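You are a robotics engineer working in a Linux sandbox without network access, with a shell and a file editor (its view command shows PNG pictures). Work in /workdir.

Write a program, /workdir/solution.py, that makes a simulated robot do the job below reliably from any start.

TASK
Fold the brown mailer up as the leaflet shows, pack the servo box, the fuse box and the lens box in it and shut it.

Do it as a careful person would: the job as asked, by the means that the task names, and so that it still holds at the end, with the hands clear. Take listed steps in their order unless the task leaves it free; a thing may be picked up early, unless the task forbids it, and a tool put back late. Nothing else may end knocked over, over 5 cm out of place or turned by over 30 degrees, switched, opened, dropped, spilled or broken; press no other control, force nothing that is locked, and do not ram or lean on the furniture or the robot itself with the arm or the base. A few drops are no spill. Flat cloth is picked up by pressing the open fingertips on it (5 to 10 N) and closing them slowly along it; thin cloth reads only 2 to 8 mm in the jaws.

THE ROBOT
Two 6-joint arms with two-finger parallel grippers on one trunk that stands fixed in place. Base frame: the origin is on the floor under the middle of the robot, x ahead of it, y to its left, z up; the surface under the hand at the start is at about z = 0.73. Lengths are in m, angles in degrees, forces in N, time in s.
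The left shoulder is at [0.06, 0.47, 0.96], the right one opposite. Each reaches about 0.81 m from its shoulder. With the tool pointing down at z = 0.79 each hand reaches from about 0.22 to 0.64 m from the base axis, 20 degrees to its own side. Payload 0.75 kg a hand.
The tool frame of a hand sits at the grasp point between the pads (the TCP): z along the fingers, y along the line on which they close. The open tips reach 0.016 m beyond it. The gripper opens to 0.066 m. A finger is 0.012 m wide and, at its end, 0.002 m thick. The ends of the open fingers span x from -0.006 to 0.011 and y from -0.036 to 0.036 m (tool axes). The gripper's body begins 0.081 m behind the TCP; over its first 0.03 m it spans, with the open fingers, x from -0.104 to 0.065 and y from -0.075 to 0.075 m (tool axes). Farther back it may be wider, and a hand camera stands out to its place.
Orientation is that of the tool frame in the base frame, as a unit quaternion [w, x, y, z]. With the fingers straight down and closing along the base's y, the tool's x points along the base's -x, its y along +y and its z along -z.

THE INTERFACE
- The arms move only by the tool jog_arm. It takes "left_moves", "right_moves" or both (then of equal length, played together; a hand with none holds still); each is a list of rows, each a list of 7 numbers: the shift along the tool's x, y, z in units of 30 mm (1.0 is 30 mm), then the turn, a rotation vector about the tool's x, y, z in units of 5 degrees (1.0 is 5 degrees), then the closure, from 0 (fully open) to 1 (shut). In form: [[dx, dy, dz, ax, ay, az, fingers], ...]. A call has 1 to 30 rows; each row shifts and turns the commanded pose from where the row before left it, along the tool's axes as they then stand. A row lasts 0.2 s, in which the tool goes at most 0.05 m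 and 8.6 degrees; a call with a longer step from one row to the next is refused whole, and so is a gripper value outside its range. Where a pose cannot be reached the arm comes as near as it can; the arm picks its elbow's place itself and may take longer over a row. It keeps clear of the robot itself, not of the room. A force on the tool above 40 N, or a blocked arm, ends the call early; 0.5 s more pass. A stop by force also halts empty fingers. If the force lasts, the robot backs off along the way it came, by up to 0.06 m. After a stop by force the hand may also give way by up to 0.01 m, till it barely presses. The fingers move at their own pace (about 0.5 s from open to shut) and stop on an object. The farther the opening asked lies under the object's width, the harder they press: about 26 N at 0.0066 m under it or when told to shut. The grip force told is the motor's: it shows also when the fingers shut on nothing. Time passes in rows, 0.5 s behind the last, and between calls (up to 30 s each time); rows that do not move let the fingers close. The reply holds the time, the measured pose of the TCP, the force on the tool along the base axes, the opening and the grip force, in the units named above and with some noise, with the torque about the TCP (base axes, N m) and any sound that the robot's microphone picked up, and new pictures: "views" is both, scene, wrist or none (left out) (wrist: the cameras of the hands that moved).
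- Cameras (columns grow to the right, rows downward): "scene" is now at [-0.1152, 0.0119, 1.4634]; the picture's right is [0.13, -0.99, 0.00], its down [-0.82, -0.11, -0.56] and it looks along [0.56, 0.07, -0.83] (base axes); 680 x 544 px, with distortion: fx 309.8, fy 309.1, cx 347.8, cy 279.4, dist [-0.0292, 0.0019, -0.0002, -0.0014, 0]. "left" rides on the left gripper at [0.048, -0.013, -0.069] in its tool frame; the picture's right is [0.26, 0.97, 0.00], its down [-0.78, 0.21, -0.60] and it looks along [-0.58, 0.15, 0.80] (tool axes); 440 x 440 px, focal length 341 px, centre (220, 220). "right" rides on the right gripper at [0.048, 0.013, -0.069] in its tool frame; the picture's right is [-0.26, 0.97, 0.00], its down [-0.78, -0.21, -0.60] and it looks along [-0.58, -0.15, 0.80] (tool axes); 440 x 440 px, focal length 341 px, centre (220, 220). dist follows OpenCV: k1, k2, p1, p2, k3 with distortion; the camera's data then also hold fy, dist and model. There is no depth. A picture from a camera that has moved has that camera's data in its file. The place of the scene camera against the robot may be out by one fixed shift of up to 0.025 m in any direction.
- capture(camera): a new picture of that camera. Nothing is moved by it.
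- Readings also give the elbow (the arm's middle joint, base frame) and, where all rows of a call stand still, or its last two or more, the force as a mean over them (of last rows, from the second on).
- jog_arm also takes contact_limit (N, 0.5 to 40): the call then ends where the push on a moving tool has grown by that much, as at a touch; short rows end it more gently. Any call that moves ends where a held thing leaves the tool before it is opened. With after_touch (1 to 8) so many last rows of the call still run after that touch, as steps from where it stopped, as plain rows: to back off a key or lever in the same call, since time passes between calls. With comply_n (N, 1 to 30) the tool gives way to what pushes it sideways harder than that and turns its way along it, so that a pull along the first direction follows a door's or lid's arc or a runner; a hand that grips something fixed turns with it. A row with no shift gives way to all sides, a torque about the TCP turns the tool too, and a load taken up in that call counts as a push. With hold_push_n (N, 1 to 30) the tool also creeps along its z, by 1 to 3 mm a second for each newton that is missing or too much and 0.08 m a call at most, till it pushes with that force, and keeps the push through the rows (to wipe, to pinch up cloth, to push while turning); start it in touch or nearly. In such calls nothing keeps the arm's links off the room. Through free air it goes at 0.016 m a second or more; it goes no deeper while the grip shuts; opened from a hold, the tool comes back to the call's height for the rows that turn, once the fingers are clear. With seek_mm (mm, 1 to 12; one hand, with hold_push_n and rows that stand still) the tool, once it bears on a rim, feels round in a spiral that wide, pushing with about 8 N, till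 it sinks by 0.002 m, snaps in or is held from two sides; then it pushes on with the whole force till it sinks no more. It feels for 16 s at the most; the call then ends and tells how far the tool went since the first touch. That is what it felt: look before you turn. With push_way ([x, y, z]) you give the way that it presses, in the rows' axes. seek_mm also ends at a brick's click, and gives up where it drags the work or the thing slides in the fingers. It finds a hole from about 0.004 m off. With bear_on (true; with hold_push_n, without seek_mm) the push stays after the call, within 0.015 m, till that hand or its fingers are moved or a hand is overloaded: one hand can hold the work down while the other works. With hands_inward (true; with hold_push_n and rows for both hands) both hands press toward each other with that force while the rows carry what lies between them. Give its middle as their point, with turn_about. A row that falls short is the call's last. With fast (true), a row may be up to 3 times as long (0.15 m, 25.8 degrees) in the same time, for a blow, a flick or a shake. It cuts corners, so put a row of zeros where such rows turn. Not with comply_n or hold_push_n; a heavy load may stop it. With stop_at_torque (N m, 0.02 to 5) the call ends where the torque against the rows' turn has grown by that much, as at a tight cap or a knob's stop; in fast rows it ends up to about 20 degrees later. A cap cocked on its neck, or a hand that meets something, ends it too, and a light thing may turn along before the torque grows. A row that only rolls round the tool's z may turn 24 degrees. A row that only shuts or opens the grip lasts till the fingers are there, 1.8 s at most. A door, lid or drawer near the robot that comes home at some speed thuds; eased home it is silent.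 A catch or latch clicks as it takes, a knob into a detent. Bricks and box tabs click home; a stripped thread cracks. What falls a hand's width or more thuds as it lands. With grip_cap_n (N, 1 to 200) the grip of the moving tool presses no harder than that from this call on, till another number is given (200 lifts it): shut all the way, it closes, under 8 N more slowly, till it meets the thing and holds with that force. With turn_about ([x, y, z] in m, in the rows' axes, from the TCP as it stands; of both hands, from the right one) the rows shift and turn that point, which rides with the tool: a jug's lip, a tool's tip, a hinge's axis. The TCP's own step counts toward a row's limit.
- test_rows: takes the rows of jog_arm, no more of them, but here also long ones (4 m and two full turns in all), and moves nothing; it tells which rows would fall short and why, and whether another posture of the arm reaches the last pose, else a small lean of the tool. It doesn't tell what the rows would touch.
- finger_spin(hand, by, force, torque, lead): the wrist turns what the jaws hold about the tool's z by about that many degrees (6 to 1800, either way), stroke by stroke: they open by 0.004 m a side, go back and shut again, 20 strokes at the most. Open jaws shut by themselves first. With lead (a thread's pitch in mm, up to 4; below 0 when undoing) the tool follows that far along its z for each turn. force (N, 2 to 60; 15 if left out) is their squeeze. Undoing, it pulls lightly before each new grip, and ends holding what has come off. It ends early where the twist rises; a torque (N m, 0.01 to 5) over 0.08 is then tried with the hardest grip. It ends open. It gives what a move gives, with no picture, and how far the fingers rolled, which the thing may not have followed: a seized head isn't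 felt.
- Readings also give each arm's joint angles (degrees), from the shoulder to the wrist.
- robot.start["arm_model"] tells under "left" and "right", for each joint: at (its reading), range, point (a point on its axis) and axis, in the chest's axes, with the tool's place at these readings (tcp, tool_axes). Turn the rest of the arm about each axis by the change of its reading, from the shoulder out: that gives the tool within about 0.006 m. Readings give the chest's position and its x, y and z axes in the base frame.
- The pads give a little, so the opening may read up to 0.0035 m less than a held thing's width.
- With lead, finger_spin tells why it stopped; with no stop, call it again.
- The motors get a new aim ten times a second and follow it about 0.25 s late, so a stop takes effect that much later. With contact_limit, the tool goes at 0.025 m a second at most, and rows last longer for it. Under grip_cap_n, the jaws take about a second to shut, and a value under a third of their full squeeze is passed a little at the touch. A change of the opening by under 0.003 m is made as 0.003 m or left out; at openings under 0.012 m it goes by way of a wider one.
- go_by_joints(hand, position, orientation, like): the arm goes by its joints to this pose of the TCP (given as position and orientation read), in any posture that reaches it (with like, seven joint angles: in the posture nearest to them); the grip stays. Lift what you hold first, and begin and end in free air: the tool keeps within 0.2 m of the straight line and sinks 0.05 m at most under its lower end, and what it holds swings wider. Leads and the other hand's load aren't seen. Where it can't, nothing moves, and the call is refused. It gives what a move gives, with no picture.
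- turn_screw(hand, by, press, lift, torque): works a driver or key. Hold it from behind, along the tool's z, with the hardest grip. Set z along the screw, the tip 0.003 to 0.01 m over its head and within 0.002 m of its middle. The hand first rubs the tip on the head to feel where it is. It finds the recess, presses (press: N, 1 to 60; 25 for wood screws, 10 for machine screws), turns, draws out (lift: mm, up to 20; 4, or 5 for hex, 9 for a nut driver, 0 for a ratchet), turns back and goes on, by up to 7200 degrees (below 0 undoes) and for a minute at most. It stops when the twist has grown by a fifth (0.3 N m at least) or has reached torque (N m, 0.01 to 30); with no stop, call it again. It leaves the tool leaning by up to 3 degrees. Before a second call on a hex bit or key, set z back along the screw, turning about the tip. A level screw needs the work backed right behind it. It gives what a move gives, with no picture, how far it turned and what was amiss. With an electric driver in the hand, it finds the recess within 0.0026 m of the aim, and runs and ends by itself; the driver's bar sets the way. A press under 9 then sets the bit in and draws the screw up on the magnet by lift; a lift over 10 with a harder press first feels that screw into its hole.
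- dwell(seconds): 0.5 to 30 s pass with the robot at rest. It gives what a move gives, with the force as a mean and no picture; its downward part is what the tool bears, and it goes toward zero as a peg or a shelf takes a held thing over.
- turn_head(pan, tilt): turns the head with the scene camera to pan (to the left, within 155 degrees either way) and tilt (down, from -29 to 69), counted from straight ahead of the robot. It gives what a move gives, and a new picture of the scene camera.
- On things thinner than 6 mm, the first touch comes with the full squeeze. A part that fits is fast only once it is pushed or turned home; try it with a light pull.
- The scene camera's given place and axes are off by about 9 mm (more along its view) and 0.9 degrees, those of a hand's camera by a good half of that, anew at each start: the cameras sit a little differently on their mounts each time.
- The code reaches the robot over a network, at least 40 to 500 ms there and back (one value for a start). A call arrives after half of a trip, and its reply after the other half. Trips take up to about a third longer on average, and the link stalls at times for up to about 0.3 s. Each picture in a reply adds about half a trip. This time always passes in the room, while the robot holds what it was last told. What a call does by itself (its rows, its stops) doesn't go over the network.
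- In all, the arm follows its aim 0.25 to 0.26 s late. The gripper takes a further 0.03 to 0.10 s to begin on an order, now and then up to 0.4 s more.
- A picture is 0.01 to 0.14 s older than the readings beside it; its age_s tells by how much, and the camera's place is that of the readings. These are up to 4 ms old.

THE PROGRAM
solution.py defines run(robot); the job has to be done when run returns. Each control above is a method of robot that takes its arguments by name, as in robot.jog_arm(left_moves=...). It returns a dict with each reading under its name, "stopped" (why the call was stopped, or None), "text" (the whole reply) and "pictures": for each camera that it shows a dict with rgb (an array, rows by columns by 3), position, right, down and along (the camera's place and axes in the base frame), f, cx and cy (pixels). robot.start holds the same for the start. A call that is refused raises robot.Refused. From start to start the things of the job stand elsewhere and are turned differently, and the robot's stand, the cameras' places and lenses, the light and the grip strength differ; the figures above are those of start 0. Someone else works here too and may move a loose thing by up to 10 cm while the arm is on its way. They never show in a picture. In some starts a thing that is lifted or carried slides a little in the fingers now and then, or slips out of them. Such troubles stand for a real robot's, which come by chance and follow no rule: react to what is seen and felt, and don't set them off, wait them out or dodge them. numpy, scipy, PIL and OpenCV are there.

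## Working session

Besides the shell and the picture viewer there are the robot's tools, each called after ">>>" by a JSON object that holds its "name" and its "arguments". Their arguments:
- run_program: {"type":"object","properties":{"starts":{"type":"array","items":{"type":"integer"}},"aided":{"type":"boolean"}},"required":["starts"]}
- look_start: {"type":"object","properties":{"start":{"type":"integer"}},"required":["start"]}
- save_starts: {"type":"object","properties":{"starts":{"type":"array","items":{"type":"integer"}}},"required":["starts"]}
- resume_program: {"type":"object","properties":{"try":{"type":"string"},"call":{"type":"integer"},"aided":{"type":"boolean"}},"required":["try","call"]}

Start 0 reads:
time: 0.0
left_position: [0.3615, 0.2754, 0.9796]
left_orientation: [-0.009, 0.001, 1.0, 0.005]
left_contact_force: [0.2, -0.4, -0.6]
left_wrist_torque: [-0.02, -0.02, -0.04]
left_gripper_width: 0.066
left_finger_force: 0.2
left_joint angles: [32.8, 2.7, 0.0, 102.3, 0.1, 76.2, 32.6]
left_elbow: [0.122, 0.4299, 1.257]
right_position: [0.2872, -0.0111, 1.0397]
right_orientation: [-0.005, -0.004, 1.0, -0.011]
right_contact_force: [1.5, 0.9, 0.1]
right_wrist_torque: [-0.02, 0.03, -0.01]
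right_gripper_width: 0.066
right_finger_force: 0.1
right_joint angles: [63.6, 36.5, 0.0, 39.4, 0.0, 105.6, 63.1]
right_elbow: [0.1601, -0.267, 1.166]
chest position: [0.0, 0.0001, 0.96]
chest axes: [[1.0, 0.0, 0.0], [0.0, 1.0, 0.0], [0.0, 0.0, 1.0]]
head pan, tilt: [7.3, 55.8]
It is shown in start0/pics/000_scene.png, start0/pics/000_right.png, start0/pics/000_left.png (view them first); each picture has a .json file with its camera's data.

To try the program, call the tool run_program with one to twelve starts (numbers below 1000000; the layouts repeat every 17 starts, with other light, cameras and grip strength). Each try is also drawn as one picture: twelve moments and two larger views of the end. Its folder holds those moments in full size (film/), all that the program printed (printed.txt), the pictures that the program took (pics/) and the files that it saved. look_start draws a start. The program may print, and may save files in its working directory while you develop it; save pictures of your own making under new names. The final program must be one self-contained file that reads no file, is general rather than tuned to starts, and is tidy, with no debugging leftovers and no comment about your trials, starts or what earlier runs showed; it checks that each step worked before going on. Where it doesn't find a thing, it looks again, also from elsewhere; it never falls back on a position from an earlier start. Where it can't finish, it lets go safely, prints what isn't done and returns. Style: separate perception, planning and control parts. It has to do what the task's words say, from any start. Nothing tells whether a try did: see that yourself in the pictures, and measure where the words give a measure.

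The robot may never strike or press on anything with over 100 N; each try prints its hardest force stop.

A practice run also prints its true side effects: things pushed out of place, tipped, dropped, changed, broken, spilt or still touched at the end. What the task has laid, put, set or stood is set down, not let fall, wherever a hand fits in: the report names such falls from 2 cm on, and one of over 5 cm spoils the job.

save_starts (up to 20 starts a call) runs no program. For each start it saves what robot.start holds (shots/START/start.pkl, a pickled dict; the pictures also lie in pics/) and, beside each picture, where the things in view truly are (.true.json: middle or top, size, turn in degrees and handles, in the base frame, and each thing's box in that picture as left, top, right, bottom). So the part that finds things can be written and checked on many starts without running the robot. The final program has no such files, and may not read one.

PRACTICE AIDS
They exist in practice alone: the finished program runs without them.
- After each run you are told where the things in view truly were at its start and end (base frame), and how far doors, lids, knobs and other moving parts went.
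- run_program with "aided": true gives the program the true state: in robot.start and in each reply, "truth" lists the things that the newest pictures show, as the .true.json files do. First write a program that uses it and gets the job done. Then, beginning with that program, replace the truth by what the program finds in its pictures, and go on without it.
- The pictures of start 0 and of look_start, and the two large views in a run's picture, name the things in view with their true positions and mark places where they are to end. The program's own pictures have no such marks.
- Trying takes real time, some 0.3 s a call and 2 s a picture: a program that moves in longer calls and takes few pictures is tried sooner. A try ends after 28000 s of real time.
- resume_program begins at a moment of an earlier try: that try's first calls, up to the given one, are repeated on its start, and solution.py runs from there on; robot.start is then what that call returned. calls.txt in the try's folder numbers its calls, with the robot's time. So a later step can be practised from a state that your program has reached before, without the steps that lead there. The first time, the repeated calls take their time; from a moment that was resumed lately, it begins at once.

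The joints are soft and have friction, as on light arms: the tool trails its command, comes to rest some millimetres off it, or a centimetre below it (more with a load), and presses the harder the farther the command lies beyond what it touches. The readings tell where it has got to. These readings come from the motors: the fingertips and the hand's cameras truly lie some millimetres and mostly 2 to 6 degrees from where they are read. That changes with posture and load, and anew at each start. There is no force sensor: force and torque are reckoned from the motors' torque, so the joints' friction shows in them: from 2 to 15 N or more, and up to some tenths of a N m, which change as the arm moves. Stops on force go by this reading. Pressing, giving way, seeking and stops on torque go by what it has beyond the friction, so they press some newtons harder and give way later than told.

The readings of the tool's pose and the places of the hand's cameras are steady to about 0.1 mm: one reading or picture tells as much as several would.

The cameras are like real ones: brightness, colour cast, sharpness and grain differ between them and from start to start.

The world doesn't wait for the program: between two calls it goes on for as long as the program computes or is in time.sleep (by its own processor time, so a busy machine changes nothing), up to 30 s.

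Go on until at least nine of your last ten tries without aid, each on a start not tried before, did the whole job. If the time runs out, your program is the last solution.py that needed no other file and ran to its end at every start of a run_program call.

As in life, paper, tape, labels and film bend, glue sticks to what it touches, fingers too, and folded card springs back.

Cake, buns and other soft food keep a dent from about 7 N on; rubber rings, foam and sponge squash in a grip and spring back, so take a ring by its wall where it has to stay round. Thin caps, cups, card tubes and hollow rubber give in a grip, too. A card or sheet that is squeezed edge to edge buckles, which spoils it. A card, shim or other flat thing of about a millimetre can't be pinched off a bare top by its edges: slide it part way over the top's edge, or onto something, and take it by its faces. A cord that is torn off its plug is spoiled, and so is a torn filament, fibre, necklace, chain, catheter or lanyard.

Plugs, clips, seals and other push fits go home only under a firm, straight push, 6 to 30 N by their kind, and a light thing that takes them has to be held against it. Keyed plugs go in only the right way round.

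```bash
cd /workdir; ls -laR . | head -50; cat start0/pics/*.json; nproc; free -g; python3 -c "import cv2, scipy, numpy; print(cv2.__version__, scipy.__version__, numpy.__version__)"
```

```text
.:
total 16
drwxr-xr-x  4 agent agent 4096 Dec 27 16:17 .
drwxr-xr-x 22 root  root  4096 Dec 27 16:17 ..
drwxr-xr-x  2 agent agent 4096 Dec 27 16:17 pics
drwxr-xr-x  3 agent agent 4096 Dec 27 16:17 start0

./pics:
total 8
drwxr-xr-x 2 agent agent 4096 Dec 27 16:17 .
drwxr-xr-x 4 agent agent 4096 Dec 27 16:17 ..

./start0:
total 12
drwxr-xr-x 3 agent agent 4096 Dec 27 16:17 .
drwxr-xr-x 4 agent agent 4096 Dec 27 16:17 ..
drwxr-xr-x 2 agent agent 4096 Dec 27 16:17 pics

./start0/pics:
total 1104
drwxr-xr-x 2 agent agent   4096 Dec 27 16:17 .
drwxr-xr-x 3 agent agent   4096 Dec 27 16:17 ..
-rw-r--r-- 1 agent agent    196 Jan  1  1970 000_left.json
-rw-r--r-- 1 agent agent 274321 Jan  1  1970 000_left.png
-rw-r--r-- 1 agent agent    196 Jan  1  1970 000_right.json
-rw-r--r-- 1 agent agent 272097 Jan  1  1970 000_right.png
-rw-r--r-- 1 agent agent    278 Jan  1  1970 000_scene.json
-rw-r--r-- 1 agent agent 559915 Jan  1  1970 000_scene.png
{"position": [0.3149, 0.2611, 1.0496], "right": [-0.2531, 0.9672, 0.0159], "down": [0.786, 0.1961, 0.5864], "along": [0.564, 0.1609, -0.8099], "f": 341.1, "cx": 220.0, "cy": 220.0, "age_s": 0.032}{"position": [0.24, 0.0029, 1.1089], "right": [0.2482, 0.9684, -0.0209], "down": [0.7826, -0.1878, 0.5936], "along": [0.571, -0.1636, -0.8045], "f": 341.1, "cx": 220.0, "cy": 220.0, "age_s": 0.04}{"position": [-0.1152, 0.0119, 1.4634], "right": [0.1278, -0.9918, 0.0], "down": [-0.8202, -0.1057, -0.5622], "along": [0.5576, 0.0718, -0.827], "f": 309.8, "cx": 347.8, "cy": 279.4, "fy": 309.1, "dist": [-0.0292, 0.0019, -0.0002, -0.0014, 0], "model": "radial", "age_s":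 0.043}2
               total        used        free      shared  buff/cache   available
Mem:               3           0           3           0           0           3
Swap:              0           0           0
4.12.0 1.16.1 2.3.5
```

View /workdir/start0/pics/000_scene.png

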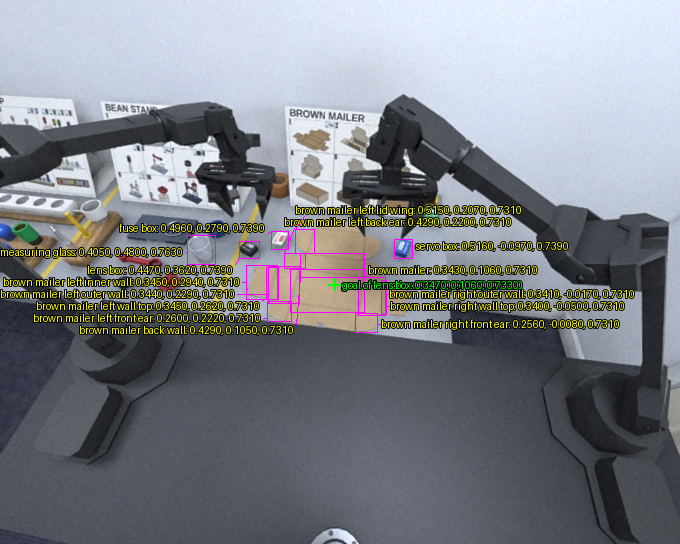

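View /workdir/start0/pics/000_right.png

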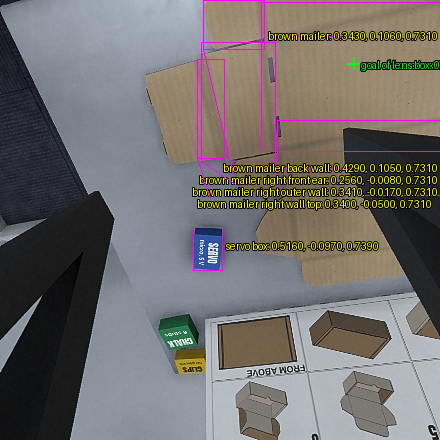

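View /workdir/start0/pics/000_left.png

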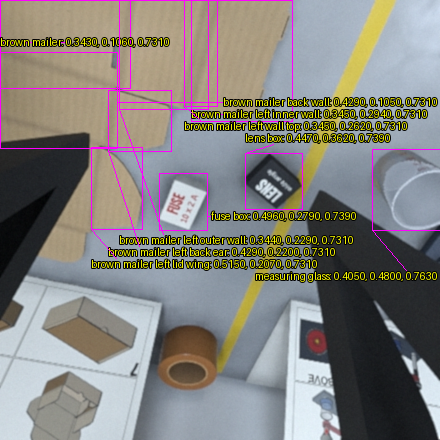

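>>> {"name": "save_starts", "arguments": {"starts": [0,1,2,3,4,5,6,7,8,9,10,11,12,13,14,15,16]}}

```text
shots/0: start.pkl, pics/000_scene.true.json, pics/000_right.true.json, pics/000_left.true.json
shots/1: start.pkl, pics/000_scene.true.json, pics/000_right.true.json, pics/000_left.true.json
shots/2: start.pkl, pics/000_scene.true.json, pics/000_right.true.json, pics/000_left.true.json
shots/3: start.pkl, pics/000_scene.true.json, pics/000_right.true.json, pics/000_left.true.json
shots/4: start.pkl, pics/000_scene.true.json, pics/000_right.true.json, pics/000_left.true.json
shots/5: start.pkl, pics/000_scene.true.json, pics/000_right.true.json, pics/000_left.true.json
shots/6: start.pkl, pics/000_scene.true.json, pics/000_right.true.json, pics/000_left.true.json
shots/7: start.pkl, pics/000_scene.true.json, pics/000_right.true.json, pics/000_left.true.json
shots/8: start.pkl, pics/000_scene.true.json, pics/000_right.true.json, pics/000_left.true.json
shots/9: start.pkl, pics/000_scene.true.json, pics/000_right.true.json, pics/000_left.true.json
shots/10: start.pkl, pics/000_scene.true.json, pics/000_right.true.json, pics/000_left.true.json
shots/11: start.pkl, pics/000_scene.true.json, pics/000_right.true.json, pics/000_left.true.json
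shots/12: start.pkl, pics/000_scene.true.json, pics/000_right.true.json, pics/000_left.true.json
shots/13: start.pkl, pics/000_scene.true.json, pics/000_right.true.json, pics/000_left.true.json
shots/14: start.pkl, pics/000_scene.true.json, pics/000_right.true.json, pics/000_left.true.json
shots/15: start.pkl, pics/000_scene.true.json, pics/000_right.true.json, pics/000_left.true.json
shots/16: start.pkl, pics/000_scene.true.json, pics/000_right.true.json, pics/000_left.true.json
```

```bash
cd /workdir; ls shots/0 shots/0/pics; cat shots/0/pics/000_scene.true.json; echo; python3 -c "
import pickle
d=pickle.load(open('shots/0/start.pkl','rb'))
for k,v in d.items():
    if k=='pictures':
        for c,p in v.items(): print(c,{a:(b if a!='rgb' else b.shape) for a,b in p.items()})
    else: print(k,':',v)
"
```

```text
shots/0:
pics
start.pkl

shots/0/pics:
000_left.json
000_left.png
000_left.true.json
000_right.json
000_right.png
000_right.true.json
000_scene.json
000_scene.png
000_scene.true.json
{"time_s": 0.0, "things": [{"name": "brown mailer", "centre": [0.343, 0.106, 0.731], "size": [0.186, 0.113, 0.003], "yaw": -91.0, "tilt": 0, "foot_top_z": [0.73, 0.733], "box": [290, 269, 364, 312]}, {"name": "servo box", "centre": [0.516, -0.097, 0.739], "size": [0.058, 0.036, 0.018], "yaw": -16.0, "tilt": 0, "foot_top_z": [0.73, 0.748], "box": [394, 239, 412, 258]}, {"name": "brown mailer inside", "top": [0.347, 0.106, 0.733], "size": [0.142, 0.086], "yaw": -91.0}, {"name": "fuse box", "centre": [0.496, 0.279, 0.739], "size": [0.05, 0.034, 0.018], "yaw": 172.0, "tilt": 0, "foot_top_z": [0.73, 0.748], "box": [271, 231, 288, 249]}, {"name": "lens box", "centre": [0.447, 0.362, 0.739], "size": [0.044, 0.036, 0.018], "yaw": -115.0, "tilt": 0, "foot_top_z": [0.73, 0.748], "box": [239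, 241, 259, 258]}, {"name": "brown mailer left inner wall", "centre": [0.345, 0.294, 0.731], "handles": [[0.345, 0.315, 0.731]], "moves": "turns", "axis": [1.0, -0.01, 0.0], "pivot": [0.345, 0.265, 0.731], "now": 0.0, "shut_open": [90.0, 0.0], "box": [246, 265, 277, 299]}, {"name": "brown mailer left wall top", "centre": [0.345, 0.262, 0.731], "moves": "turns", "axis": [1.0, -0.01, 0.0], "pivot": [0.345, 0.258, 0.731], "now": 0.0, "shut_open": [90.0, 0.0], "box": [266, 267, 278, 299]}, {"name": "brown mailer left outer wall", "centre": [0.344, 0.229, 0.731], "moves": "turns", "axis": [1.0, -0.01, 0.0], "pivot": [0.344, 0.199, 0.731], "now": -0.0, "shut_open": [90.0, 0.0], "box": [268, 266, 299, 303]}, {"name": "brown mailer left back ear", "centre": [0.429, 0.22, 0.731], "handles": [[0.425, 0.239, 0.731]], "moves": "turns", "axis": [1.0, -0.01, 0.0], "pivot": [0.431, 0.195, 0.731], "now": 0.0, "shut_open": [90.0, 0.0], "box": [284, 253, 305, 268]}, {"name": "brown mailer left front ear", "centre": [0.26, 0.222, 0.731], "handles": [[0.264, 0.241, 0.731]], "moves": "turns", "axis": [1.0, -0.01, 0.0], "pivot": [0.257, 0.197, 0.731], "now": -0.0, "shut_open": [90.0, 0.0], "box": [267, 301, 291, 321]}, {"name": "brown mailer left lid wing", "centre": [0.515, 0.207, 0.731], "handles": [[0.527, 0.227, 0.731]], "moves": "turns", "axis": [1.0, -0.01, 0.0], "pivot": [0.513, 0.186, 0.731], "now": 0.0, "shut_open": [90.0, 0.0], "box": [295, 229, 314, 253]}, {"name": "measuring glass", "centre": [0.405, 0.48, 0.763], "size": [0.058, 0.058, 0.066], "yaw": -70.0, "tilt": 0, "foot_top_z": [0.73, 0.796], "box": [187, 235, 215, 264]}, {"name": "brown mailer back wall", "centre": [0.429, 0.105, 0.731], "moves": "turns", "axis": [-0.01, -1.0, 0.0], "pivot": [0.399, 0.105, 0.731], "now": -0.0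, "shut_open": [90.0, 0.0], "box": [300, 253, 364, 277]}, {"name": "brown mailer right front ear", "centre": [0.256, -0.008, 0.731], "handles": [[0.26, -0.027, 0.731]], "moves": "turns", "axis": [-1.0, 0.01, 0.0], "pivot": [0.255, 0.017, 0.731], "now": -0.0, "shut_open": [90.0, 0.0], "box": [355, 313, 377, 332]}, {"name": "brown mailer right outer wall", "centre": [0.341, -0.017, 0.731], "moves": "turns", "axis": [-1.0, 0.01, 0.0], "pivot": [0.341, 0.013, 0.731], "now": -0.0, "shut_open": [90.0, 0.0], "box": [358, 277, 385, 315]}, {"name": "brown mailer right wall top", "centre": [0.34, -0.05, 0.731], "moves": "turns", "axis": [-1.0, 0.01, 0.0], "pivot": [0.34, -0.046, 0.731], "now": 0.0, "shut_open": [90.0, 0.0], "box": [381, 280, 386, 314]}]}
stopped : None
text : time: 0.0
left_position: [0.3615, 0.2754, 0.9796]
left_orientation: [-0.009, 0.001, 1.0, 0.005]
left_contact_force: [0.2, -0.4, -0.6]
left_wrist_torque: [-0.02, -0.02, -0.04]
left_gripper_width: 0.066
left_finger_force: 0.2
left_joint angles: [32.8, 2.7, 0.0, 102.3, 0.1, 76.2, 32.6]
left_elbow: [0.122, 0.4299, 1.257]
right_position: [0.2872, -0.0111, 1.0397]
right_orientation: [-0.005, -0.004, 1.0, -0.011]
right_contact_force: [1.5, 0.9, 0.1]
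right_wrist_torque: [-0.02, 0.03, -0.01]
right_gripper_width: 0.066
right_finger_force: 0.1
right_joint angles: [63.6, 36.5, 0.0, 39.4, 0.0, 105.6, 63.1]
right_elbow: [0.1601, -0.267, 1.166]
chest position: [0.0, 0.0001, 0.96]
chest axes: [[1.0, 0.0, 0.0], [0.0, 1.0, 0.0], [0.0, 0.0, 1.0]]
head pan, tilt: [7.3, 55.8]
time : 0.0
left_position : [0.3615, 0.2754, 0.9796]
left_orientation : [-0.009, 0.001, 1.0, 0.005]
left_contact_force : [0.2, -0.4, -0.6]
left_wrist_torque : [-0.02, -0.02, -0.04]
left_gripper_width : 0.066
left_finger_force : 0.2
left_joint angles : [32.8, 2.7, 0.0, 102.3, 0.1, 76.2, 32.6]
left_elbow : [0.122, 0.4299, 1.257]
right_position : [0.2872, -0.0111, 1.0397]
right_orientation : [-0.005, -0.004, 1.0, -0.011]
right_contact_force : [1.5, 0.9, 0.1]
right_wrist_torque : [-0.02, 0.03, -0.01]
right_gripper_width : 0.066
right_finger_force : 0.1
right_joint angles : [63.6, 36.5, 0.0, 39.4, 0.0, 105.6, 63.1]
right_elbow : [0.1601, -0.267, 1.166]
chest position : [0.0, 0.0001, 0.96]
chest axes : [[1.0, 0.0, 0.0], [0.0, 1.0, 0.0], [0.0, 0.0, 1.0]]
head pan, tilt : [7.3, 55.8]
scene {'position': array([-0.1152,  0.0119,  1.4634]), 'right': array([ 0.1278, -0.9918,  0.    ]), 'down': array([-0.8202, -0.1057, -0.5622]), 'along': array([ 0.5576,  0.0718, -0.827 ]), 'f': 309.8, 'cx': 347.8, 'cy': 279.4, 'fy': 309.1, 'dist': array([-0.0292,  0.0019, -0.0002, -0.0014,  0.    ]), 'model': 'radial', 'age_s': 0.043, 'rgb': (544, 680, 3)}
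right {'position': array([0.24  , 0.0029, 1.1089]), 'right': array([ 0.2482,  0.9684, -0.0209]), 'down': array([ 0.7826, -0.1878,  0.5936]), 'along': array([ 0.571 , -0.1636, -0.8045]), 'f': 341.1, 'cx': 220.0, 'cy': 220.0, 'age_s': 0.04, 'rgb': (440, 440, 3)}
left {'position': array([0.3149, 0.2611, 1.0496]), 'right': array([-0.2531,  0.9672,  0.0159]), 'down': array([0.786 , 0.1961, 0.5864]), 'along': array([ 0.564 ,  0.1609, -0.8099]), 'f': 341.1, 'cx': 220.0, 'cy': 220.0, 'age_s': 0.032, 'rgb': (440, 440, 3)}
arm_model : {'left': {'at': [32.79, 2.66, 0.0, 102.33, 0.12, 76.22, 32.57], 'range': [[-175.0, 175.0], [-104.0, 70.0], [0.0, 0.0], [2.0, 178.0], [-175.0, 175.0], [-105.0, 126.0], [-175.0, 175.0]], 'point': [[0.06, 0.47, -0.048], [0.06, 0.47, 0.0], [0.06, 0.47, 0.0], [0.1217, 0.4303, 0.2969], [0.2841, 0.3256, 0.2452], [0.3653, 0.2733, 0.2193], [0.3633, 0.2744, 0.1146]], 'axis': [[0.0, 0.0, -1.0], [0.5415, 0.8407, 0.0], [0.0, 0.0, 0.0], [0.5415, 0.8407, 0.0], [-0.8121, 0.5231, 0.2586], [0.5411, 0.841, -0.002], [0.0189, -0.0098, 0.9998]], 'slides': [False, False, False, False, False, False, False], 'tcp': [0.3616, 0.2753, 0.0196], 'tool_axes': [[-0.9998, 0.0024, 0.0181], [0.0026, 0.9999, 0.0098], [-0.0181, 0.0098, -0.9998]]}, 'right': {'at': [63.64, 36.46, 0.0, 39.35, 0.02, 105.59, 63.12], 'range': [[-175.0, 175.0], [-104.0, 70.0], [0.0, 0.0], [2.0, 178.0], [-175.0, 175.0], [-105.0, 126.0], [-175.0, 175.0]], 'point': [[0.06, -0.47, -0.0481], [0.06, -0.47, 0.0], [0.06, -0.47, 0.0], [0.1604, -0.2673, 0.2059], [0.2465, -0.0936, 0.2549], [0.2896, -0.0067, 0.2794], [0.2884, -0.009, 0.1747]], 'axis': [[0.0, 0.0, 1.0], [-0.896, 0.444, 0.0], [0.0, 0.0, 0.0], [-0.896, 0.444, 0.0], [0.4305, 0.8687, 0.2451], [-0.8961, 0.4439, 0.0003], [-0.0111, -0.0217, -0.9997]], 'slides': [False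, False, False, False, False, False, False], 'tcp': [0.2874, -0.0111, 0.0797], 'tool_axes': [[-0.9999, -0.0083, 0.0105], [-0.0085, 0.9997, -0.0216], [-0.0103, -0.0217, -0.9997]]}}
```

View /workdir/shots/0/pics/000_scene.png

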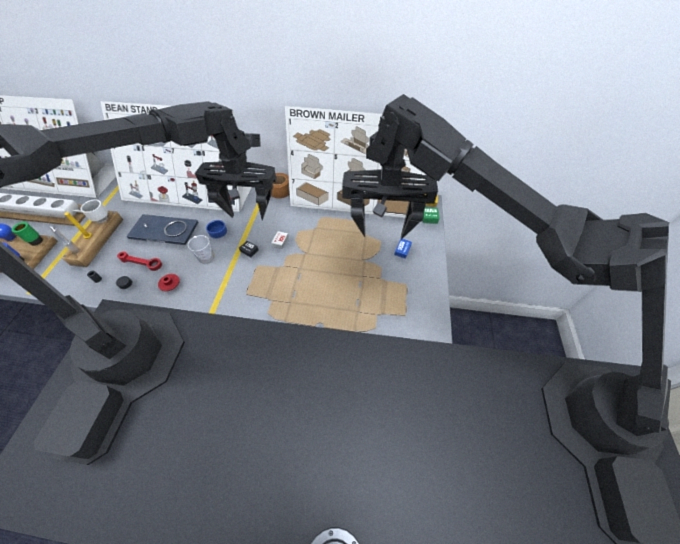

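```bash
cd /workdir; python3 -c "
import json,glob
for s in range(17):
    seen={}
    for c in ['scene','left','right']:
        for t in json.load(open(f'shots/{s}/pics/000_{c}.true.json'))['things']:
            seen[t['name']]=t
    print('--',s)
    for n,t in seen.items():
        if 'moves' in t: continue
        print('  ',n,t.get('centre',t.get('top')),t.get('size'),t.get('yaw'))
"
python3 -c "
from PIL import Image
W=Image.new('RGB',(680*3,544*2))
for k in range(3):
  W=Image.new('RGB',(680*3,544*2))
  for i in range(6):
    s=k*6+i
    if s>16: break
    W.paste(Image.open(f'shots/{s}/pics/000_scene.png'),((i%3)*680,(i//3)*544))
  W.save(f'pics/m{k}.png')
"
```

```text
-- 0
   brown mailer [0.343, 0.106, 0.731] [0.186, 0.113, 0.003] -91.0
   servo box [0.516, -0.097, 0.739] [0.058, 0.036, 0.018] -16.0
   brown mailer inside [0.347, 0.106, 0.733] [0.142, 0.086] -91.0
   fuse box [0.496, 0.279, 0.739] [0.05, 0.034, 0.018] 172.0
   lens box [0.447, 0.362, 0.739] [0.044, 0.036, 0.018] -115.0
   measuring glass [0.405, 0.48, 0.763] [0.058, 0.058, 0.066] -70.0
-- 1
   brown mailer [0.271, 0.008, 0.731] [0.186, 0.113, 0.003] -80.0
   servo box [0.427, -0.268, 0.739] [0.058, 0.036, 0.018] 32.0
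   brown mailer inside [0.275, 0.009, 0.733] [0.142, 0.086] -80.0
   fuse box [0.395, 0.26, 0.739] [0.05, 0.034, 0.018] 176.0
   lens box [0.242, 0.288, 0.739] [0.044, 0.036, 0.018] 130.0
   measuring glass [0.355, 0.38, 0.763] [0.058, 0.058, 0.066] -70.0
   glass cradle [0.46, 0.385, 0.742] [0.058, 0.058, 0.024] -90.0
-- 2
   brown mailer [0.318, -0.034, 0.731] [0.186, 0.113, 0.003] -114.0
   servo box [0.349, -0.276, 0.739] [0.058, 0.036, 0.018] 32.0
   brown mailer inside [0.322, -0.036, 0.733] [0.142, 0.086] -114.0
   fuse box [0.408, 0.239, 0.739] [0.05, 0.034, 0.018] 119.0
   lens box [0.269, 0.169, 0.739] [0.044, 0.036, 0.018] 66.0
-- 3
   brown mailer [0.277, 0.036, 0.731] [0.186, 0.113, 0.003] -106.0
   servo box [0.373, -0.202, 0.739] [0.058, 0.036, 0.018] -158.0
   brown mailer inside [0.281, 0.035, 0.733] [0.142, 0.086] -106.0
   fuse box [0.292, 0.298, 0.739] [0.05, 0.034, 0.018] -170.0
   lens box [0.476, 0.29, 0.739] [0.044, 0.036, 0.018] 120.0
   measuring glass [0.355, 0.43, 0.763] [0.058, 0.058, 0.066] -70.0
   glass cradle [0.46, 0.435, 0.742] [0.058, 0.058, 0.024] -90.0
-- 4
   brown mailer [0.306, 0.06, 0.731] [0.186, 0.113, 0.003] -89.0
   servo box [0.438, -0.231, 0.739] [0.058, 0.036, 0.018] -18.0
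   brown mailer inside [0.31, 0.06, 0.733] [0.142, 0.086] -89.0
   fuse box [0.296, 0.344, 0.739] [0.05, 0.034, 0.018] -11.0
   lens box [0.403, 0.298, 0.739] [0.044, 0.036, 0.018] 87.0
-- 5
   brown mailer [0.323, 0.058, 0.731] [0.186, 0.113, 0.003] -111.0
   servo box [0.375, -0.202, 0.739] [0.058, 0.036, 0.018] 12.0
   brown mailer inside [0.326, 0.056, 0.733] [0.142, 0.086] -111.0
   fuse box [0.525, 0.35, 0.739] [0.05, 0.034, 0.018] 27.0
   lens box [0.577, 0.161, 0.739] [0.044, 0.036, 0.018] -147.0
   measuring glass [0.405, 0.43, 0.763] [0.058, 0.058, 0.066] -70.0
   glass cradle [0.51, 0.435, 0.742] [0.058, 0.058, 0.024] -90.0
-- 6
   brown mailer [0.344, 0.061, 0.731] [0.186, 0.113, 0.003] -100.0
   servo box [0.464, -0.163, 0.739] [0.058, 0.036, 0.018] 73.0
   brown mailer inside [0.348, 0.061, 0.733] [0.142, 0.086] -100.0
   fuse box [0.3, 0.353, 0.739] [0.05, 0.034, 0.018] -173.0
   lens box [0.423, 0.326, 0.739] [0.044, 0.036, 0.018] 26.0
   measuring glass [0.405, 0.43, 0.763] [0.058, 0.058, 0.066] -70.0
   hopper cover [0.3, 0.495, 0.742] [0.057, 0.057, 0.024] -90.0
   glass cradle [0.51, 0.435, 0.742] [0.058, 0.058, 0.024] -90.0
-- 7
   brown mailer [0.347, -0.014, 0.731] [0.186, 0.113, 0.003] -53.0
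   servo box [0.503, -0.252, 0.739] [0.058, 0.036, 0.018] 179.0
   brown mailer inside [0.35, -0.012, 0.733] [0.142, 0.086] -53.0
   fuse box [0.31, 0.279, 0.739] [0.05, 0.034, 0.018] 149.0
   lens box [0.314, 0.212, 0.739] [0.044, 0.036, 0.018] -167.0
   measuring glass [0.405, 0.33, 0.763] [0.058, 0.058, 0.066] -70.0
-- 8
   brown mailer [0.274, 0.084, 0.731] [0.186, 0.113, 0.003] -102.0
   servo box [0.353, -0.118, 0.739] [0.058, 0.036, 0.018] 12.0
   brown mailer inside [0.278, 0.083, 0.733] [0.142, 0.086] -102.0
   fuse box [0.417, 0.324, 0.739] [0.05, 0.034, 0.018] -114.0
   lens box [0.312, 0.39, 0.739] [0.044, 0.036, 0.018] 62.0
   measuring glass [0.305, 0.48, 0.763] [0.058, 0.058, 0.066] -70.0
-- 9
   brown mailer [0.279, 0.081, 0.731] [0.186, 0.113, 0.003] -121.0
   servo box [0.36, -0.196, 0.739] [0.058, 0.036, 0.018] -162.0
   brown mailer inside [0.283, 0.078, 0.733] [0.142, 0.086] -121.0
   fuse box [0.517, 0.248, 0.739] [0.05, 0.034, 0.018] -29.0
   lens box [0.258, 0.316, 0.739] [0.044, 0.036, 0.018] -136.0
   measuring glass [0.355, 0.43, 0.763] [0.058, 0.058, 0.066] -70.0
-- 10
   brown mailer [0.318, 0.015, 0.731] [0.186, 0.113, 0.003] -116.0
   servo box [0.341, -0.228, 0.739] [0.058, 0.036, 0.018] 113.0
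   brown mailer inside [0.321, 0.014, 0.733] [0.142, 0.086] -116.0
   fuse box [0.52, 0.158, 0.739] [0.05, 0.034, 0.018] 13.0
   lens box [0.235, 0.292, 0.739] [0.044, 0.036, 0.018] -89.0
   measuring glass [0.355, 0.38, 0.763] [0.058, 0.058, 0.066] -70.0
   glass cradle [0.46, 0.385, 0.742] [0.058, 0.058, 0.024] -90.0
-- 11
   brown mailer [0.3, 0.184, 0.731] [0.186, 0.113, 0.003] -114.0
   servo box [0.326, -0.127, 0.739] [0.058, 0.036, 0.018] -19.0
   brown mailer inside [0.303, 0.182, 0.733] [0.142, 0.086] -114.0
   fuse box [0.284, 0.432, 0.739] [0.05, 0.034, 0.018] -134.0
   lens box [0.463, 0.411, 0.739] [0.044, 0.036, 0.018] 69.0
   measuring glass [0.355, 0.53, 0.763] [0.058, 0.058, 0.066] -70.0
   glass cradle [0.46, 0.535, 0.742] [0.058, 0.058, 0.024] -90.0
-- 12
   brown mailer [0.286, -0.045, 0.731] [0.186, 0.113, 0.003] -78.0
   servo box [0.477, -0.236, 0.739] [0.058, 0.036, 0.018] 81.0
   brown mailer inside [0.29, -0.045, 0.733] [0.142, 0.086] -78.0
   fuse box [0.238, 0.276, 0.739] [0.05, 0.034, 0.018] 42.0
   lens box [0.391, 0.171, 0.739] [0.044, 0.036, 0.018] -156.0
   measuring glass [0.355, 0.38, 0.763] [0.058, 0.058, 0.066] -70.0
-- 13
   brown mailer [0.256, 0.061, 0.731] [0.186, 0.113, 0.003] -86.0
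   servo box [0.302, -0.264, 0.739] [0.058, 0.036, 0.018] -111.0
   brown mailer inside [0.26, 0.061, 0.733] [0.142, 0.086] -86.0
   fuse box [0.25, 0.341, 0.739] [0.05, 0.034, 0.018] 63.0
   lens box [0.479, 0.257, 0.739] [0.044, 0.036, 0.018] -28.0
   measuring glass [0.355, 0.38, 0.763] [0.058, 0.058, 0.066] -70.0
-- 14
   brown mailer [0.32, 0.096, 0.731] [0.186, 0.113, 0.003] -120.0
   servo box [0.301, -0.168, 0.739] [0.058, 0.036, 0.018] -28.0
   brown mailer inside [0.324, 0.094, 0.733] [0.142, 0.086] -120.0
   fuse box [0.288, 0.327, 0.739] [0.05, 0.034, 0.018] 176.0
   lens box [0.375, 0.372, 0.739] [0.044, 0.036, 0.018] 64.0
   measuring glass [0.405, 0.48, 0.763] [0.058, 0.058, 0.066] -70.0
-- 15
   brown mailer [0.23, 0.191, 0.731] [0.186, 0.113, 0.003] -107.0
   servo box [0.45, -0.067, 0.739] [0.058, 0.036, 0.018] -84.0
   brown mailer inside [0.234, 0.19, 0.733] [0.142, 0.086] -107.0
   fuse box [0.394, 0.412, 0.739] [0.05, 0.034, 0.018] 25.0
   lens box [0.439, 0.321, 0.739] [0.044, 0.036, 0.018] -70.0
   measuring glass [0.305, 0.48, 0.763] [0.058, 0.058, 0.066] -70.0
-- 16
   brown mailer [0.257, 0.007, 0.731] [0.186, 0.113, 0.003] -92.0
   servo box [0.429, -0.212, 0.739] [0.058, 0.036, 0.018] -114.0
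   brown mailer inside [0.261, 0.007, 0.733] [0.142, 0.086] -92.0
   fuse box [0.345, 0.297, 0.739] [0.05, 0.034, 0.018] -47.0
   lens box [0.426, 0.232, 0.739] [0.044, 0.036, 0.018] 159.0
   measuring glass [0.355, 0.38, 0.763] [0.058, 0.058, 0.066] -70.0
   glass cradle [0.46, 0.385, 0.742] [0.058, 0.058, 0.024] -90.0
```

View /workdir/pics/m0.png

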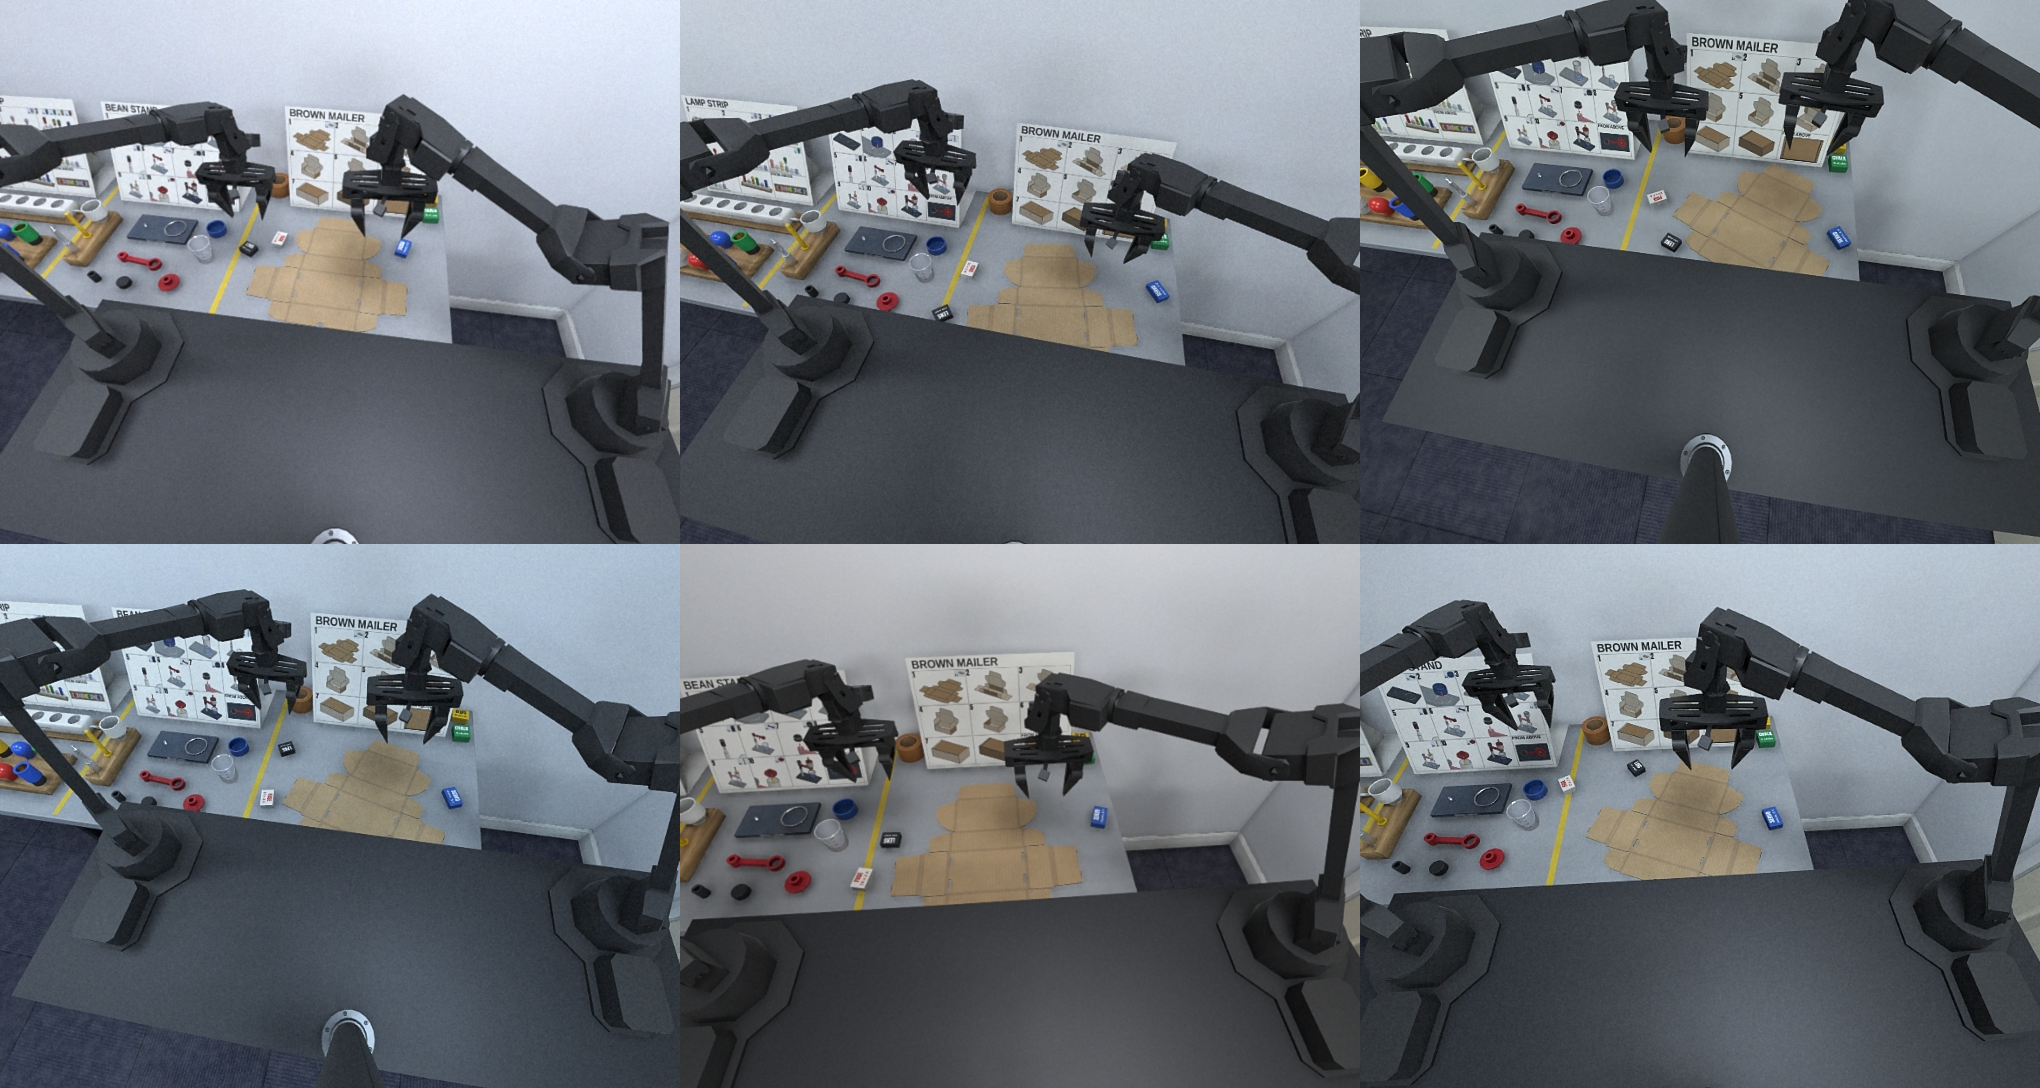

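```bash
cd /workdir; python3 -c "
import json,glob,numpy as np
from collections import defaultdict
P=defaultdict(list)
for s in range(17):
    seen={}
    for c in ['scene','left','right']:
        for t in json.load(open(f'shots/{s}/pics/000_{c}.true.json'))['things']:
            seen[t['name']]=t
    m=seen['brown mailer']; c=np.array(m['centre']); 
    # better yaw from pivots
    a=np.radians(m['yaw']+90); R=np.array([[np.cos(a),np.sin(a),0],[-np.sin(a),np.cos(a),0],[0,0,1]])
    for n,t in seen.items():
        if 'moves' in t:
            P[n].append(np.r_[R@(np.array(t['centre'])-c),R@(np.array(t['pivot'])-c),R@np.array(t['axis']),R@(np.array(t['handles'][0])-c) if 'handles' in t else [0,0,0],t['now'],t['shut_open']])
np.set_printoptions(precision=4,suppress=True,linewidth=200)
for n in sorted(P): print(n[13:].ljust(18),len(P[n]),np.mean(P[n],0))
"

```

```text
back wall          15 [ 0.0862 -0.0003  0.      0.0564 -0.0003  0.     -0.0022 -0.9998  0.      0.      0.      0.      0.     90.      0.    ]
front wall         5 [-0.0857  0.0001  0.     -0.0565 -0.0001  0.      0.002   0.998   0.      0.      0.      0.      0.     90.      0.    ]
left back ear      12 [ 0.0851  0.1145  0.      0.087   0.0896  0.      0.9991 -0.0016  0.      0.081   0.134   0.      0.     90.      0.    ]
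left front ear     7 [-0.0848  0.1148  0.     -0.0869  0.0897  0.      0.999   0.0015  0.     -0.0807  0.1342  0.      0.     90.      0.    ]
left inner wall    14 [ 0.0003  0.1882  0.      0.0004  0.159   0.      0.9993 -0.0028  0.      0.0004  0.2094  0.      0.     90.      0.    ]
left lid wing      7 [ 0.1716  0.1027  0.      0.1693  0.0814  0.      0.9999 -0.0022  0.      0.1834  0.1232  0.      0.     90.      0.    ]
left outer wall    11 [ 0.0001  0.1229  0.     -0.      0.0931  0.      0.9992 -0.0012  0.      0.      0.      0.      0.     90.      0.    ]
left wall top      13 [ 0.0003  0.1557  0.      0.0003  0.1523  0.      0.9994 -0.0027  0.      0.      0.      0.      0.     90.      0.    ]
lid                7 [ 0.1704 -0.0005  0.      0.1158 -0.0004  0.     -0.0025 -1.0005  0.      0.      0.      0.      0.     90.      0.    ]
right back ear     14 [ 0.0842 -0.1152  0.      0.0866 -0.0902  0.     -0.9995  0.0041  0.      0.0804 -0.1347  0.      0.     90.      0.    ]
right front ear    6 [-0.0854 -0.1147  0.     -0.0872 -0.0897  0.     -0.9997  0.0028  0.     -0.0811 -0.1344  0.      0.     90.      0.    ]
right inner wall   12 [-0.0006 -0.1885  0.     -0.0005 -0.1592  0.     -0.9996  0.0047  0.     -0.0005 -0.2096  0.      0.     90.      0.    ]
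right lid wing     8 [ 0.1709 -0.1047  0.      0.1686 -0.0829  0.     -1.0004  0.0043  0.      0.1824 -0.125   0.      0.     90.      0.    ]
right outer wall   16 [-0.0003 -0.123   0.     -0.0002 -0.0934  0.     -0.9994  0.0026  0.      0.      0.      0.      0.     90.      0.    ]
right wall top     15 [-0.0004 -0.156   0.     -0.0004 -0.1526  0.     -0.9996  0.0031  0.      0.      0.      0.      0.     90.      0.    ]
tuck flap          2 [ 0.2516 -0.0011  0.      0.2255 -0.0006  0.     -0.0023 -0.9996  0.      0.2697 -0.0008  0.      0.     90.      0.    ]
```

>>> {"name": "look_start", "arguments": {"start": 7}}

```text
time: 0.0
left_position: [0.3223, 0.1462, 1.0242]
left_orientation: [-0.007, 0.001, 1.0, 0.008]
left_contact_force: [-0.3, -0.8, 1.1]
left_wrist_torque: [0.0, 0.0, -0.01]
left_gripper_width: 0.0661
left_finger_force: 0.2
left_joint angles: [51.0, 12.2, 0.0, 81.1, 0.0, 88.0, 50.8]
left_elbow: [0.136, 0.376, 1.2409]
right_position: [0.2772, -0.0808, 1.0516]
right_orientation: [-0.005, -0.003, 1.0, -0.01]
right_contact_force: [0.0, -0.1, 0.5]
right_wrist_torque: [0.02, -0.02, 0.02]
right_gripper_width: 0.0661
right_finger_force: 0.1
right_joint angles: [60.8, 18.4, 0.0, 66.8, 0.0, 96.1, 60.5]
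right_elbow: [0.1339, -0.3381, 1.2261]
chest position: [-0.0, 0.0001, 0.9599]
chest axes: [[1.0, 0.0, 0.0], [0.0, 1.0, 0.0], [0.0, 0.0, 1.0]]
head pan, tilt: [-6.7, 63.7]
pictures: runs/002_start7/pics/000_scene.png, runs/002_start7/pics/000_right.png, runs/002_start7/pics/000_left.png
```

```bash
mkdir -p /workdir/dev && cd /workdir && cat > solution.py <<'EOF'
import numpy as np, pickle
from scipy.spatial.transform import Rotation as Rot

def q2R(q): return Rot.from_quat([q[1],q[2],q[3],q[0]]).as_matrix()
def R2q(R):
    x,y,z,w=Rot.from_matrix(R).as_quat(); return [w,x,y,z]
DOWN=np.diag([-1.,1,-1])
def rz(a): return Rot.from_euler('z',a,degrees=True).as_matrix()
def ry(a): return Rot.from_euler('y',a,degrees=True).as_matrix()
def rx(a): return Rot.from_euler('x',a,degrees=True).as_matrix()
def rows(p0,R0,p1,R1,g,step=0.04,ang=7):
    rv=Rot.from_matrix(R0.T@R1).as_rotvec()
    n=max(1,int(np.ceil(max(np.linalg.norm(p1-p0)/step,np.degrees(np.linalg.norm(rv))/ang))))
    out=[];R=R0
    for i in range(n):
        d=R.T@(p1-p0)/n
        out.append(list(d/0.03)+list(np.degrees(rv/n)/5)+[g])
        R=R@Rot.from_rotvec(rv/n).as_matrix()
    return out
def run(robot):
    s=robot.start
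    cmd={h:(np.array(s[h+'_position']),q2R(s[h+'_orientation'])) for h in('left','right')}
    def go(h,p,R,g=0,views='none'):
        p=np.array(p,float)
        r=robot.jog_arm(**{h+'_moves':rows(*cmd[h],p,R,g)},views=views)
        cmd[h]=(p,R)
        print(h,p,'->',np.array(r[h+'_position'])-p,np.degrees(Rot.from_matrix(q2R(r[h+'_orientation'])@R.T).as_rotvec()).round(2),r[h+'_contact_force'],r['stopped'],r['time'])
        return r
    r=go('left',[0.35,0.4,1.05],DOWN)
    print(r['text'])
    r=go('right',[0.45,0.0,0.95],ry(-20)@DOWN,views='both')
    print(r['text'])
    for y in (0.13,0.02,-0.05):
        for z in (0.92,0.82):
            go('right',[0.56,y,z],ry(-25)@DOWN,views='wrist')
    go('right',[0.3,0.1,0.95],DOWN,views='wrist')
    go('right',[0.3,0.1,0.95],ry(30)@DOWN,views='both')
    go('right',[0.3,0.1,0.95],ry(30)@DOWN,g=1,views='both')
    go('right',[0.3,0.1,0.95],ry(30)@DOWN,g=1)
    go('right',[0.3,0.1,0.95],ry(30)@DOWN,g=1)
    r=robot.test_rows(right_moves=[[0,0,10,0,0,0,0]])
    print(r)
EOF
```

```text
(no output)
```

>>> {"name": "run_program", "arguments": {"starts": [0], "aided": true}}

```text
start 0: the program ran to its end; ended at 25 s after 14 calls; force stops 0; side effects: none; picture: runs/003_start0/film.png
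truly, at the start (base frame, m): brown mailer middle [0.343, 0.106, 0.731], turned -91.0 degrees; servo box middle [0.516, -0.097, 0.739], turned -16.0 degrees; brown mailer inside top [0.347, 0.106, 0.733], turned -91.0 degrees; fuse box middle [0.496, 0.279, 0.739], turned 172.0 degrees; lens box middle [0.447, 0.362, 0.739], turned -115.0 degrees; brown mailer left inner wall middle [0.345, 0.294, 0.731], turned to 0.0 degrees (shut 90.0, open 0.0); brown mailer left wall top middle [0.345, 0.262, 0.731], turned to 0.0 degrees (shut 90.0, open 0.0); brown mailer left outer wall middle [0.344, 0.229, 0.731], turned to -0.0 degrees (shut 90.0, open 0.0); brown mailer left back ear middle [0.429, 0.22, 0.731], turned to 0.0 degrees (shut 90.0, open 0.0); brown mailer left front ear middle [0.26, 0.222, 0.731], turned to -0.0 degrees (shut 90.0, open 0.0); brown mailer left lid wing middle [0.515, 0.207, 0.731], turned to 0.0 degrees (shut 90.0, open 0.0); measuring glass middle [0.405, 0.48, 0.763], turned -70.0 degrees; brown mailer back wall middle [0.429, 0.105, 0.731], turned to -0.0 degrees (shut 90.0, open 0.0); brown mailer right front ear middle [0.256, -0.008, 0.731], turned to -0.0 degrees (shut 90.0, open 0.0); brown mailer right outer wall middle [0.341, -0.017, 0.731], turned to -0.0 degrees (shut 90.0, open 0.0); brown mailer right wall top middle [0.34, -0.05, 0.731], turned to 0.0 degrees (shut 90.0, open 0.0)
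truly, at the end (base frame, m): brown mailer middle [0.343, 0.106, 0.731], turned -91.0 degrees; servo box middle [0.516, -0.097, 0.739], turned -16.0 degrees; brown mailer inside top [0.347, 0.106, 0.733], turned -91.0 degrees; fuse box middle [0.496, 0.279, 0.739], turned 172.0 degrees; lens box middle [0.447, 0.362, 0.739], turned -115.0 degrees; brown mailer right front ear middle [0.256, -0.008, 0.731], turned to -0.0 degrees (shut 90.0, open 0.0); measuring glass middle [0.405, 0.48, 0.763], turned -70.0 degrees; brown mailer right outer wall middle [0.341, -0.017, 0.731], turned to -0.0 degrees (shut 90.0, open 0.0); brown mailer right wall top middle [0.34, -0.05, 0.731], turned to 0.0 degrees (shut 90.0, open 0.0); brown mailer front wall middle [0.257, 0.107, 0.731], turned to 0.0 degrees (shut 90.0, open 0.0); brown mailer right inner wall middle [0.34, -0.082, 0.731], turned to 0.0 degrees (shut 90.0, open 0.0); brown mailer left inner wall middle [0.345, 0.294, 0.731], turned to 0.0 degrees (shut 90.0, open 0.0); brown mailer left wall top middle [0.345, 0.262, 0.731], turned to 0.0 degrees (shut 90.0, open 0.0); hopper cover middle [0.3, 0.545, 0.742], turned -90.0 degrees; glass cradle middle [0.51, 0.485, 0.742], turned -90.0 degrees; brown mailer left outer wall middle [0.344, 0.229, 0.731], turned to -0.0 degrees (shut 90.0, open 0.0)
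truly, parts that move: brown mailer left inner wall turns from 90 (shut) to 0 (open) degrees: 0 at the start, 0 to 0 on the way, 0 at the end; brown mailer left wall top turns from 90 (shut) to 0 (open) degrees: 0 at the start, 0 to 0 on the way, 0 at the end; brown mailer left outer wall turns from 90 (shut) to 0 (open) degrees: -0 at the start, -0 to -0 on the way, -0 at the end; brown mailer left back ear turns from 90 (shut) to 0 (open) degrees: 0 at the start, 0 to 0 on the way, 0 at the end; brown mailer left front ear turns from 90 (shut) to 0 (open) degrees: -0 at the start, -0 to -0 on the way, -0 at the end; brown mailer left lid wing turns from 90 (shut) to 0 (open) degrees: 0 at the start, 0 to 0 on the way, 0 at the end; brown mailer back wall turns from 90 (shut) to 0 (open) degrees: -0 at the start, -0 to -0 on the way, -0 at the end; brown mailer right front ear turns from 90 (shut) to 0 (open) degrees: -0 at the start, -0 to -0 on the way, -0 at the end
6.0, 'tilt': 0, 'foot_top_z': [0.73, 0.748]}, {'name': 'brown mailer inside', 'top': [0.347, 0.106, 0.733], 'size': [0.142, 0.086], 'yaw': -91.0}, {'name': 'fuse box', 'centre': [0.496, 0.279, 0.739], 'size': [0.05, 0.034, 0.018], 'yaw': 172.0, 'tilt': 0, 'foot_top_z': [0.73, 0.748]}, {'name': 'lens box', 'centre': [0.447, 0.362, 0.739], 'size': [0.044, 0.036, 0.018], 'yaw': -115.0, 'tilt': 0, 'foot_top_z': [0.73, 0.748]}, {'name': 'brown mailer right front ear', 'centre': [0.256, -0.008, 0.731], 'handles': [[0.26, -0.027, 0.731]], 'moves': 'turns', 'axis': [-1.0, 0.01, 0.0], 'pivot': [0.255, 0.017, 0.731], 'now': -0.0, 'shut_open': [90.0, 0.0]}, {'name': 'measuring glass', 'centre': [0.405, 0.48, 0.763], 'size': [0.058, 0.058, 0.066], 'yaw': -70.0, 'tilt': 0, 'foot_top_z': [0.73, 0.796]}, {'name': 'brown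 mailer right outer wall', 'centre': [0.341, -0.017, 0.731], 'moves': 'turns', 'axis': [-1.0, 0.01, 0.0], 'pivot': [0.341, 0.013, 0.731], 'now': -0.0, 'shut_open': [90.0, 0.0]}, {'name': 'brown mailer right wall top', 'centre': [0.34, -0.05, 0.731], 'moves': 'turns', 'axis': [-1.0, 0.01, 0.0], 'pivot': [0.34, -0.046, 0.731], 'now': 0.0, 'shut_open': [90.0, 0.0]}, {'name': 'brown mailer front wall', 'centre': [0.257, 0.107, 0.731], 'moves': 'turns', 'axis': [0.01, 1.0, 0.0], 'pivot': [0.286, 0.107, 0.731], 'now': 0.0, 'shut_open': [90.0, 0.0]}, {'name': 'brown mailer right inner wall', 'centre': [0.34, -0.082, 0.731], 'handles': [[0.34, -0.103, 0.731]], 'moves': 'turns', 'axis': [-1.0, 0.01, 0.0], 'pivot': [0.34, -0.053, 0.731], 'now': 0.0, 'shut_open': [90.0, 0.0]}, {'name': 'brown mailer left inner wall', 'centre': [0.345, 0.294, 0.731], 'handles': [[0.345, 0.315, 0.731]], 'moves': 'turns', 'axis': [1.0, -0.01, 0.0], 'pivot': [0.345, 0.265, 0.731], 'now': 0.0, 'shut_open': [90.0, 0.0]}, {'name': 'brown mailer left wall top', 'centre': [0.345, 0.262, 0.731], 'moves': 'turns', 'axis': [1.0, -0.01, 0.0], 'pivot': [0.345, 0.258, 0.731], 'now': 0.0, 'shut_open': [90.0, 0.0]}, {'name': 'hopper cover', 'centre': [0.3, 0.545, 0.742], 'size': [0.057, 0.057, 0.024], 'yaw': -90.0, 'tilt': 0, 'foot_top_z': [0.73, 0.754]}, {'name': 'glass cradle', 'centre': [0.51, 0.485, 0.742], 'size': [0.058, 0.058, 0.024], 'yaw': -90.0, 'tilt': 0, 'foot_top_z': [0.73, 0.754]}, {'name': 'brown mailer left outer wall', 'centre': [0.344, 0.229, 0.731], 'moves': 'turns', 'axis': [1.0, -0.01, 0.0], 'pivot': [0.344, 0.199, 0.731], 'now': -0.0, 'shut_open': [90.0, 0.0]}], 'pictures': {}}
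```

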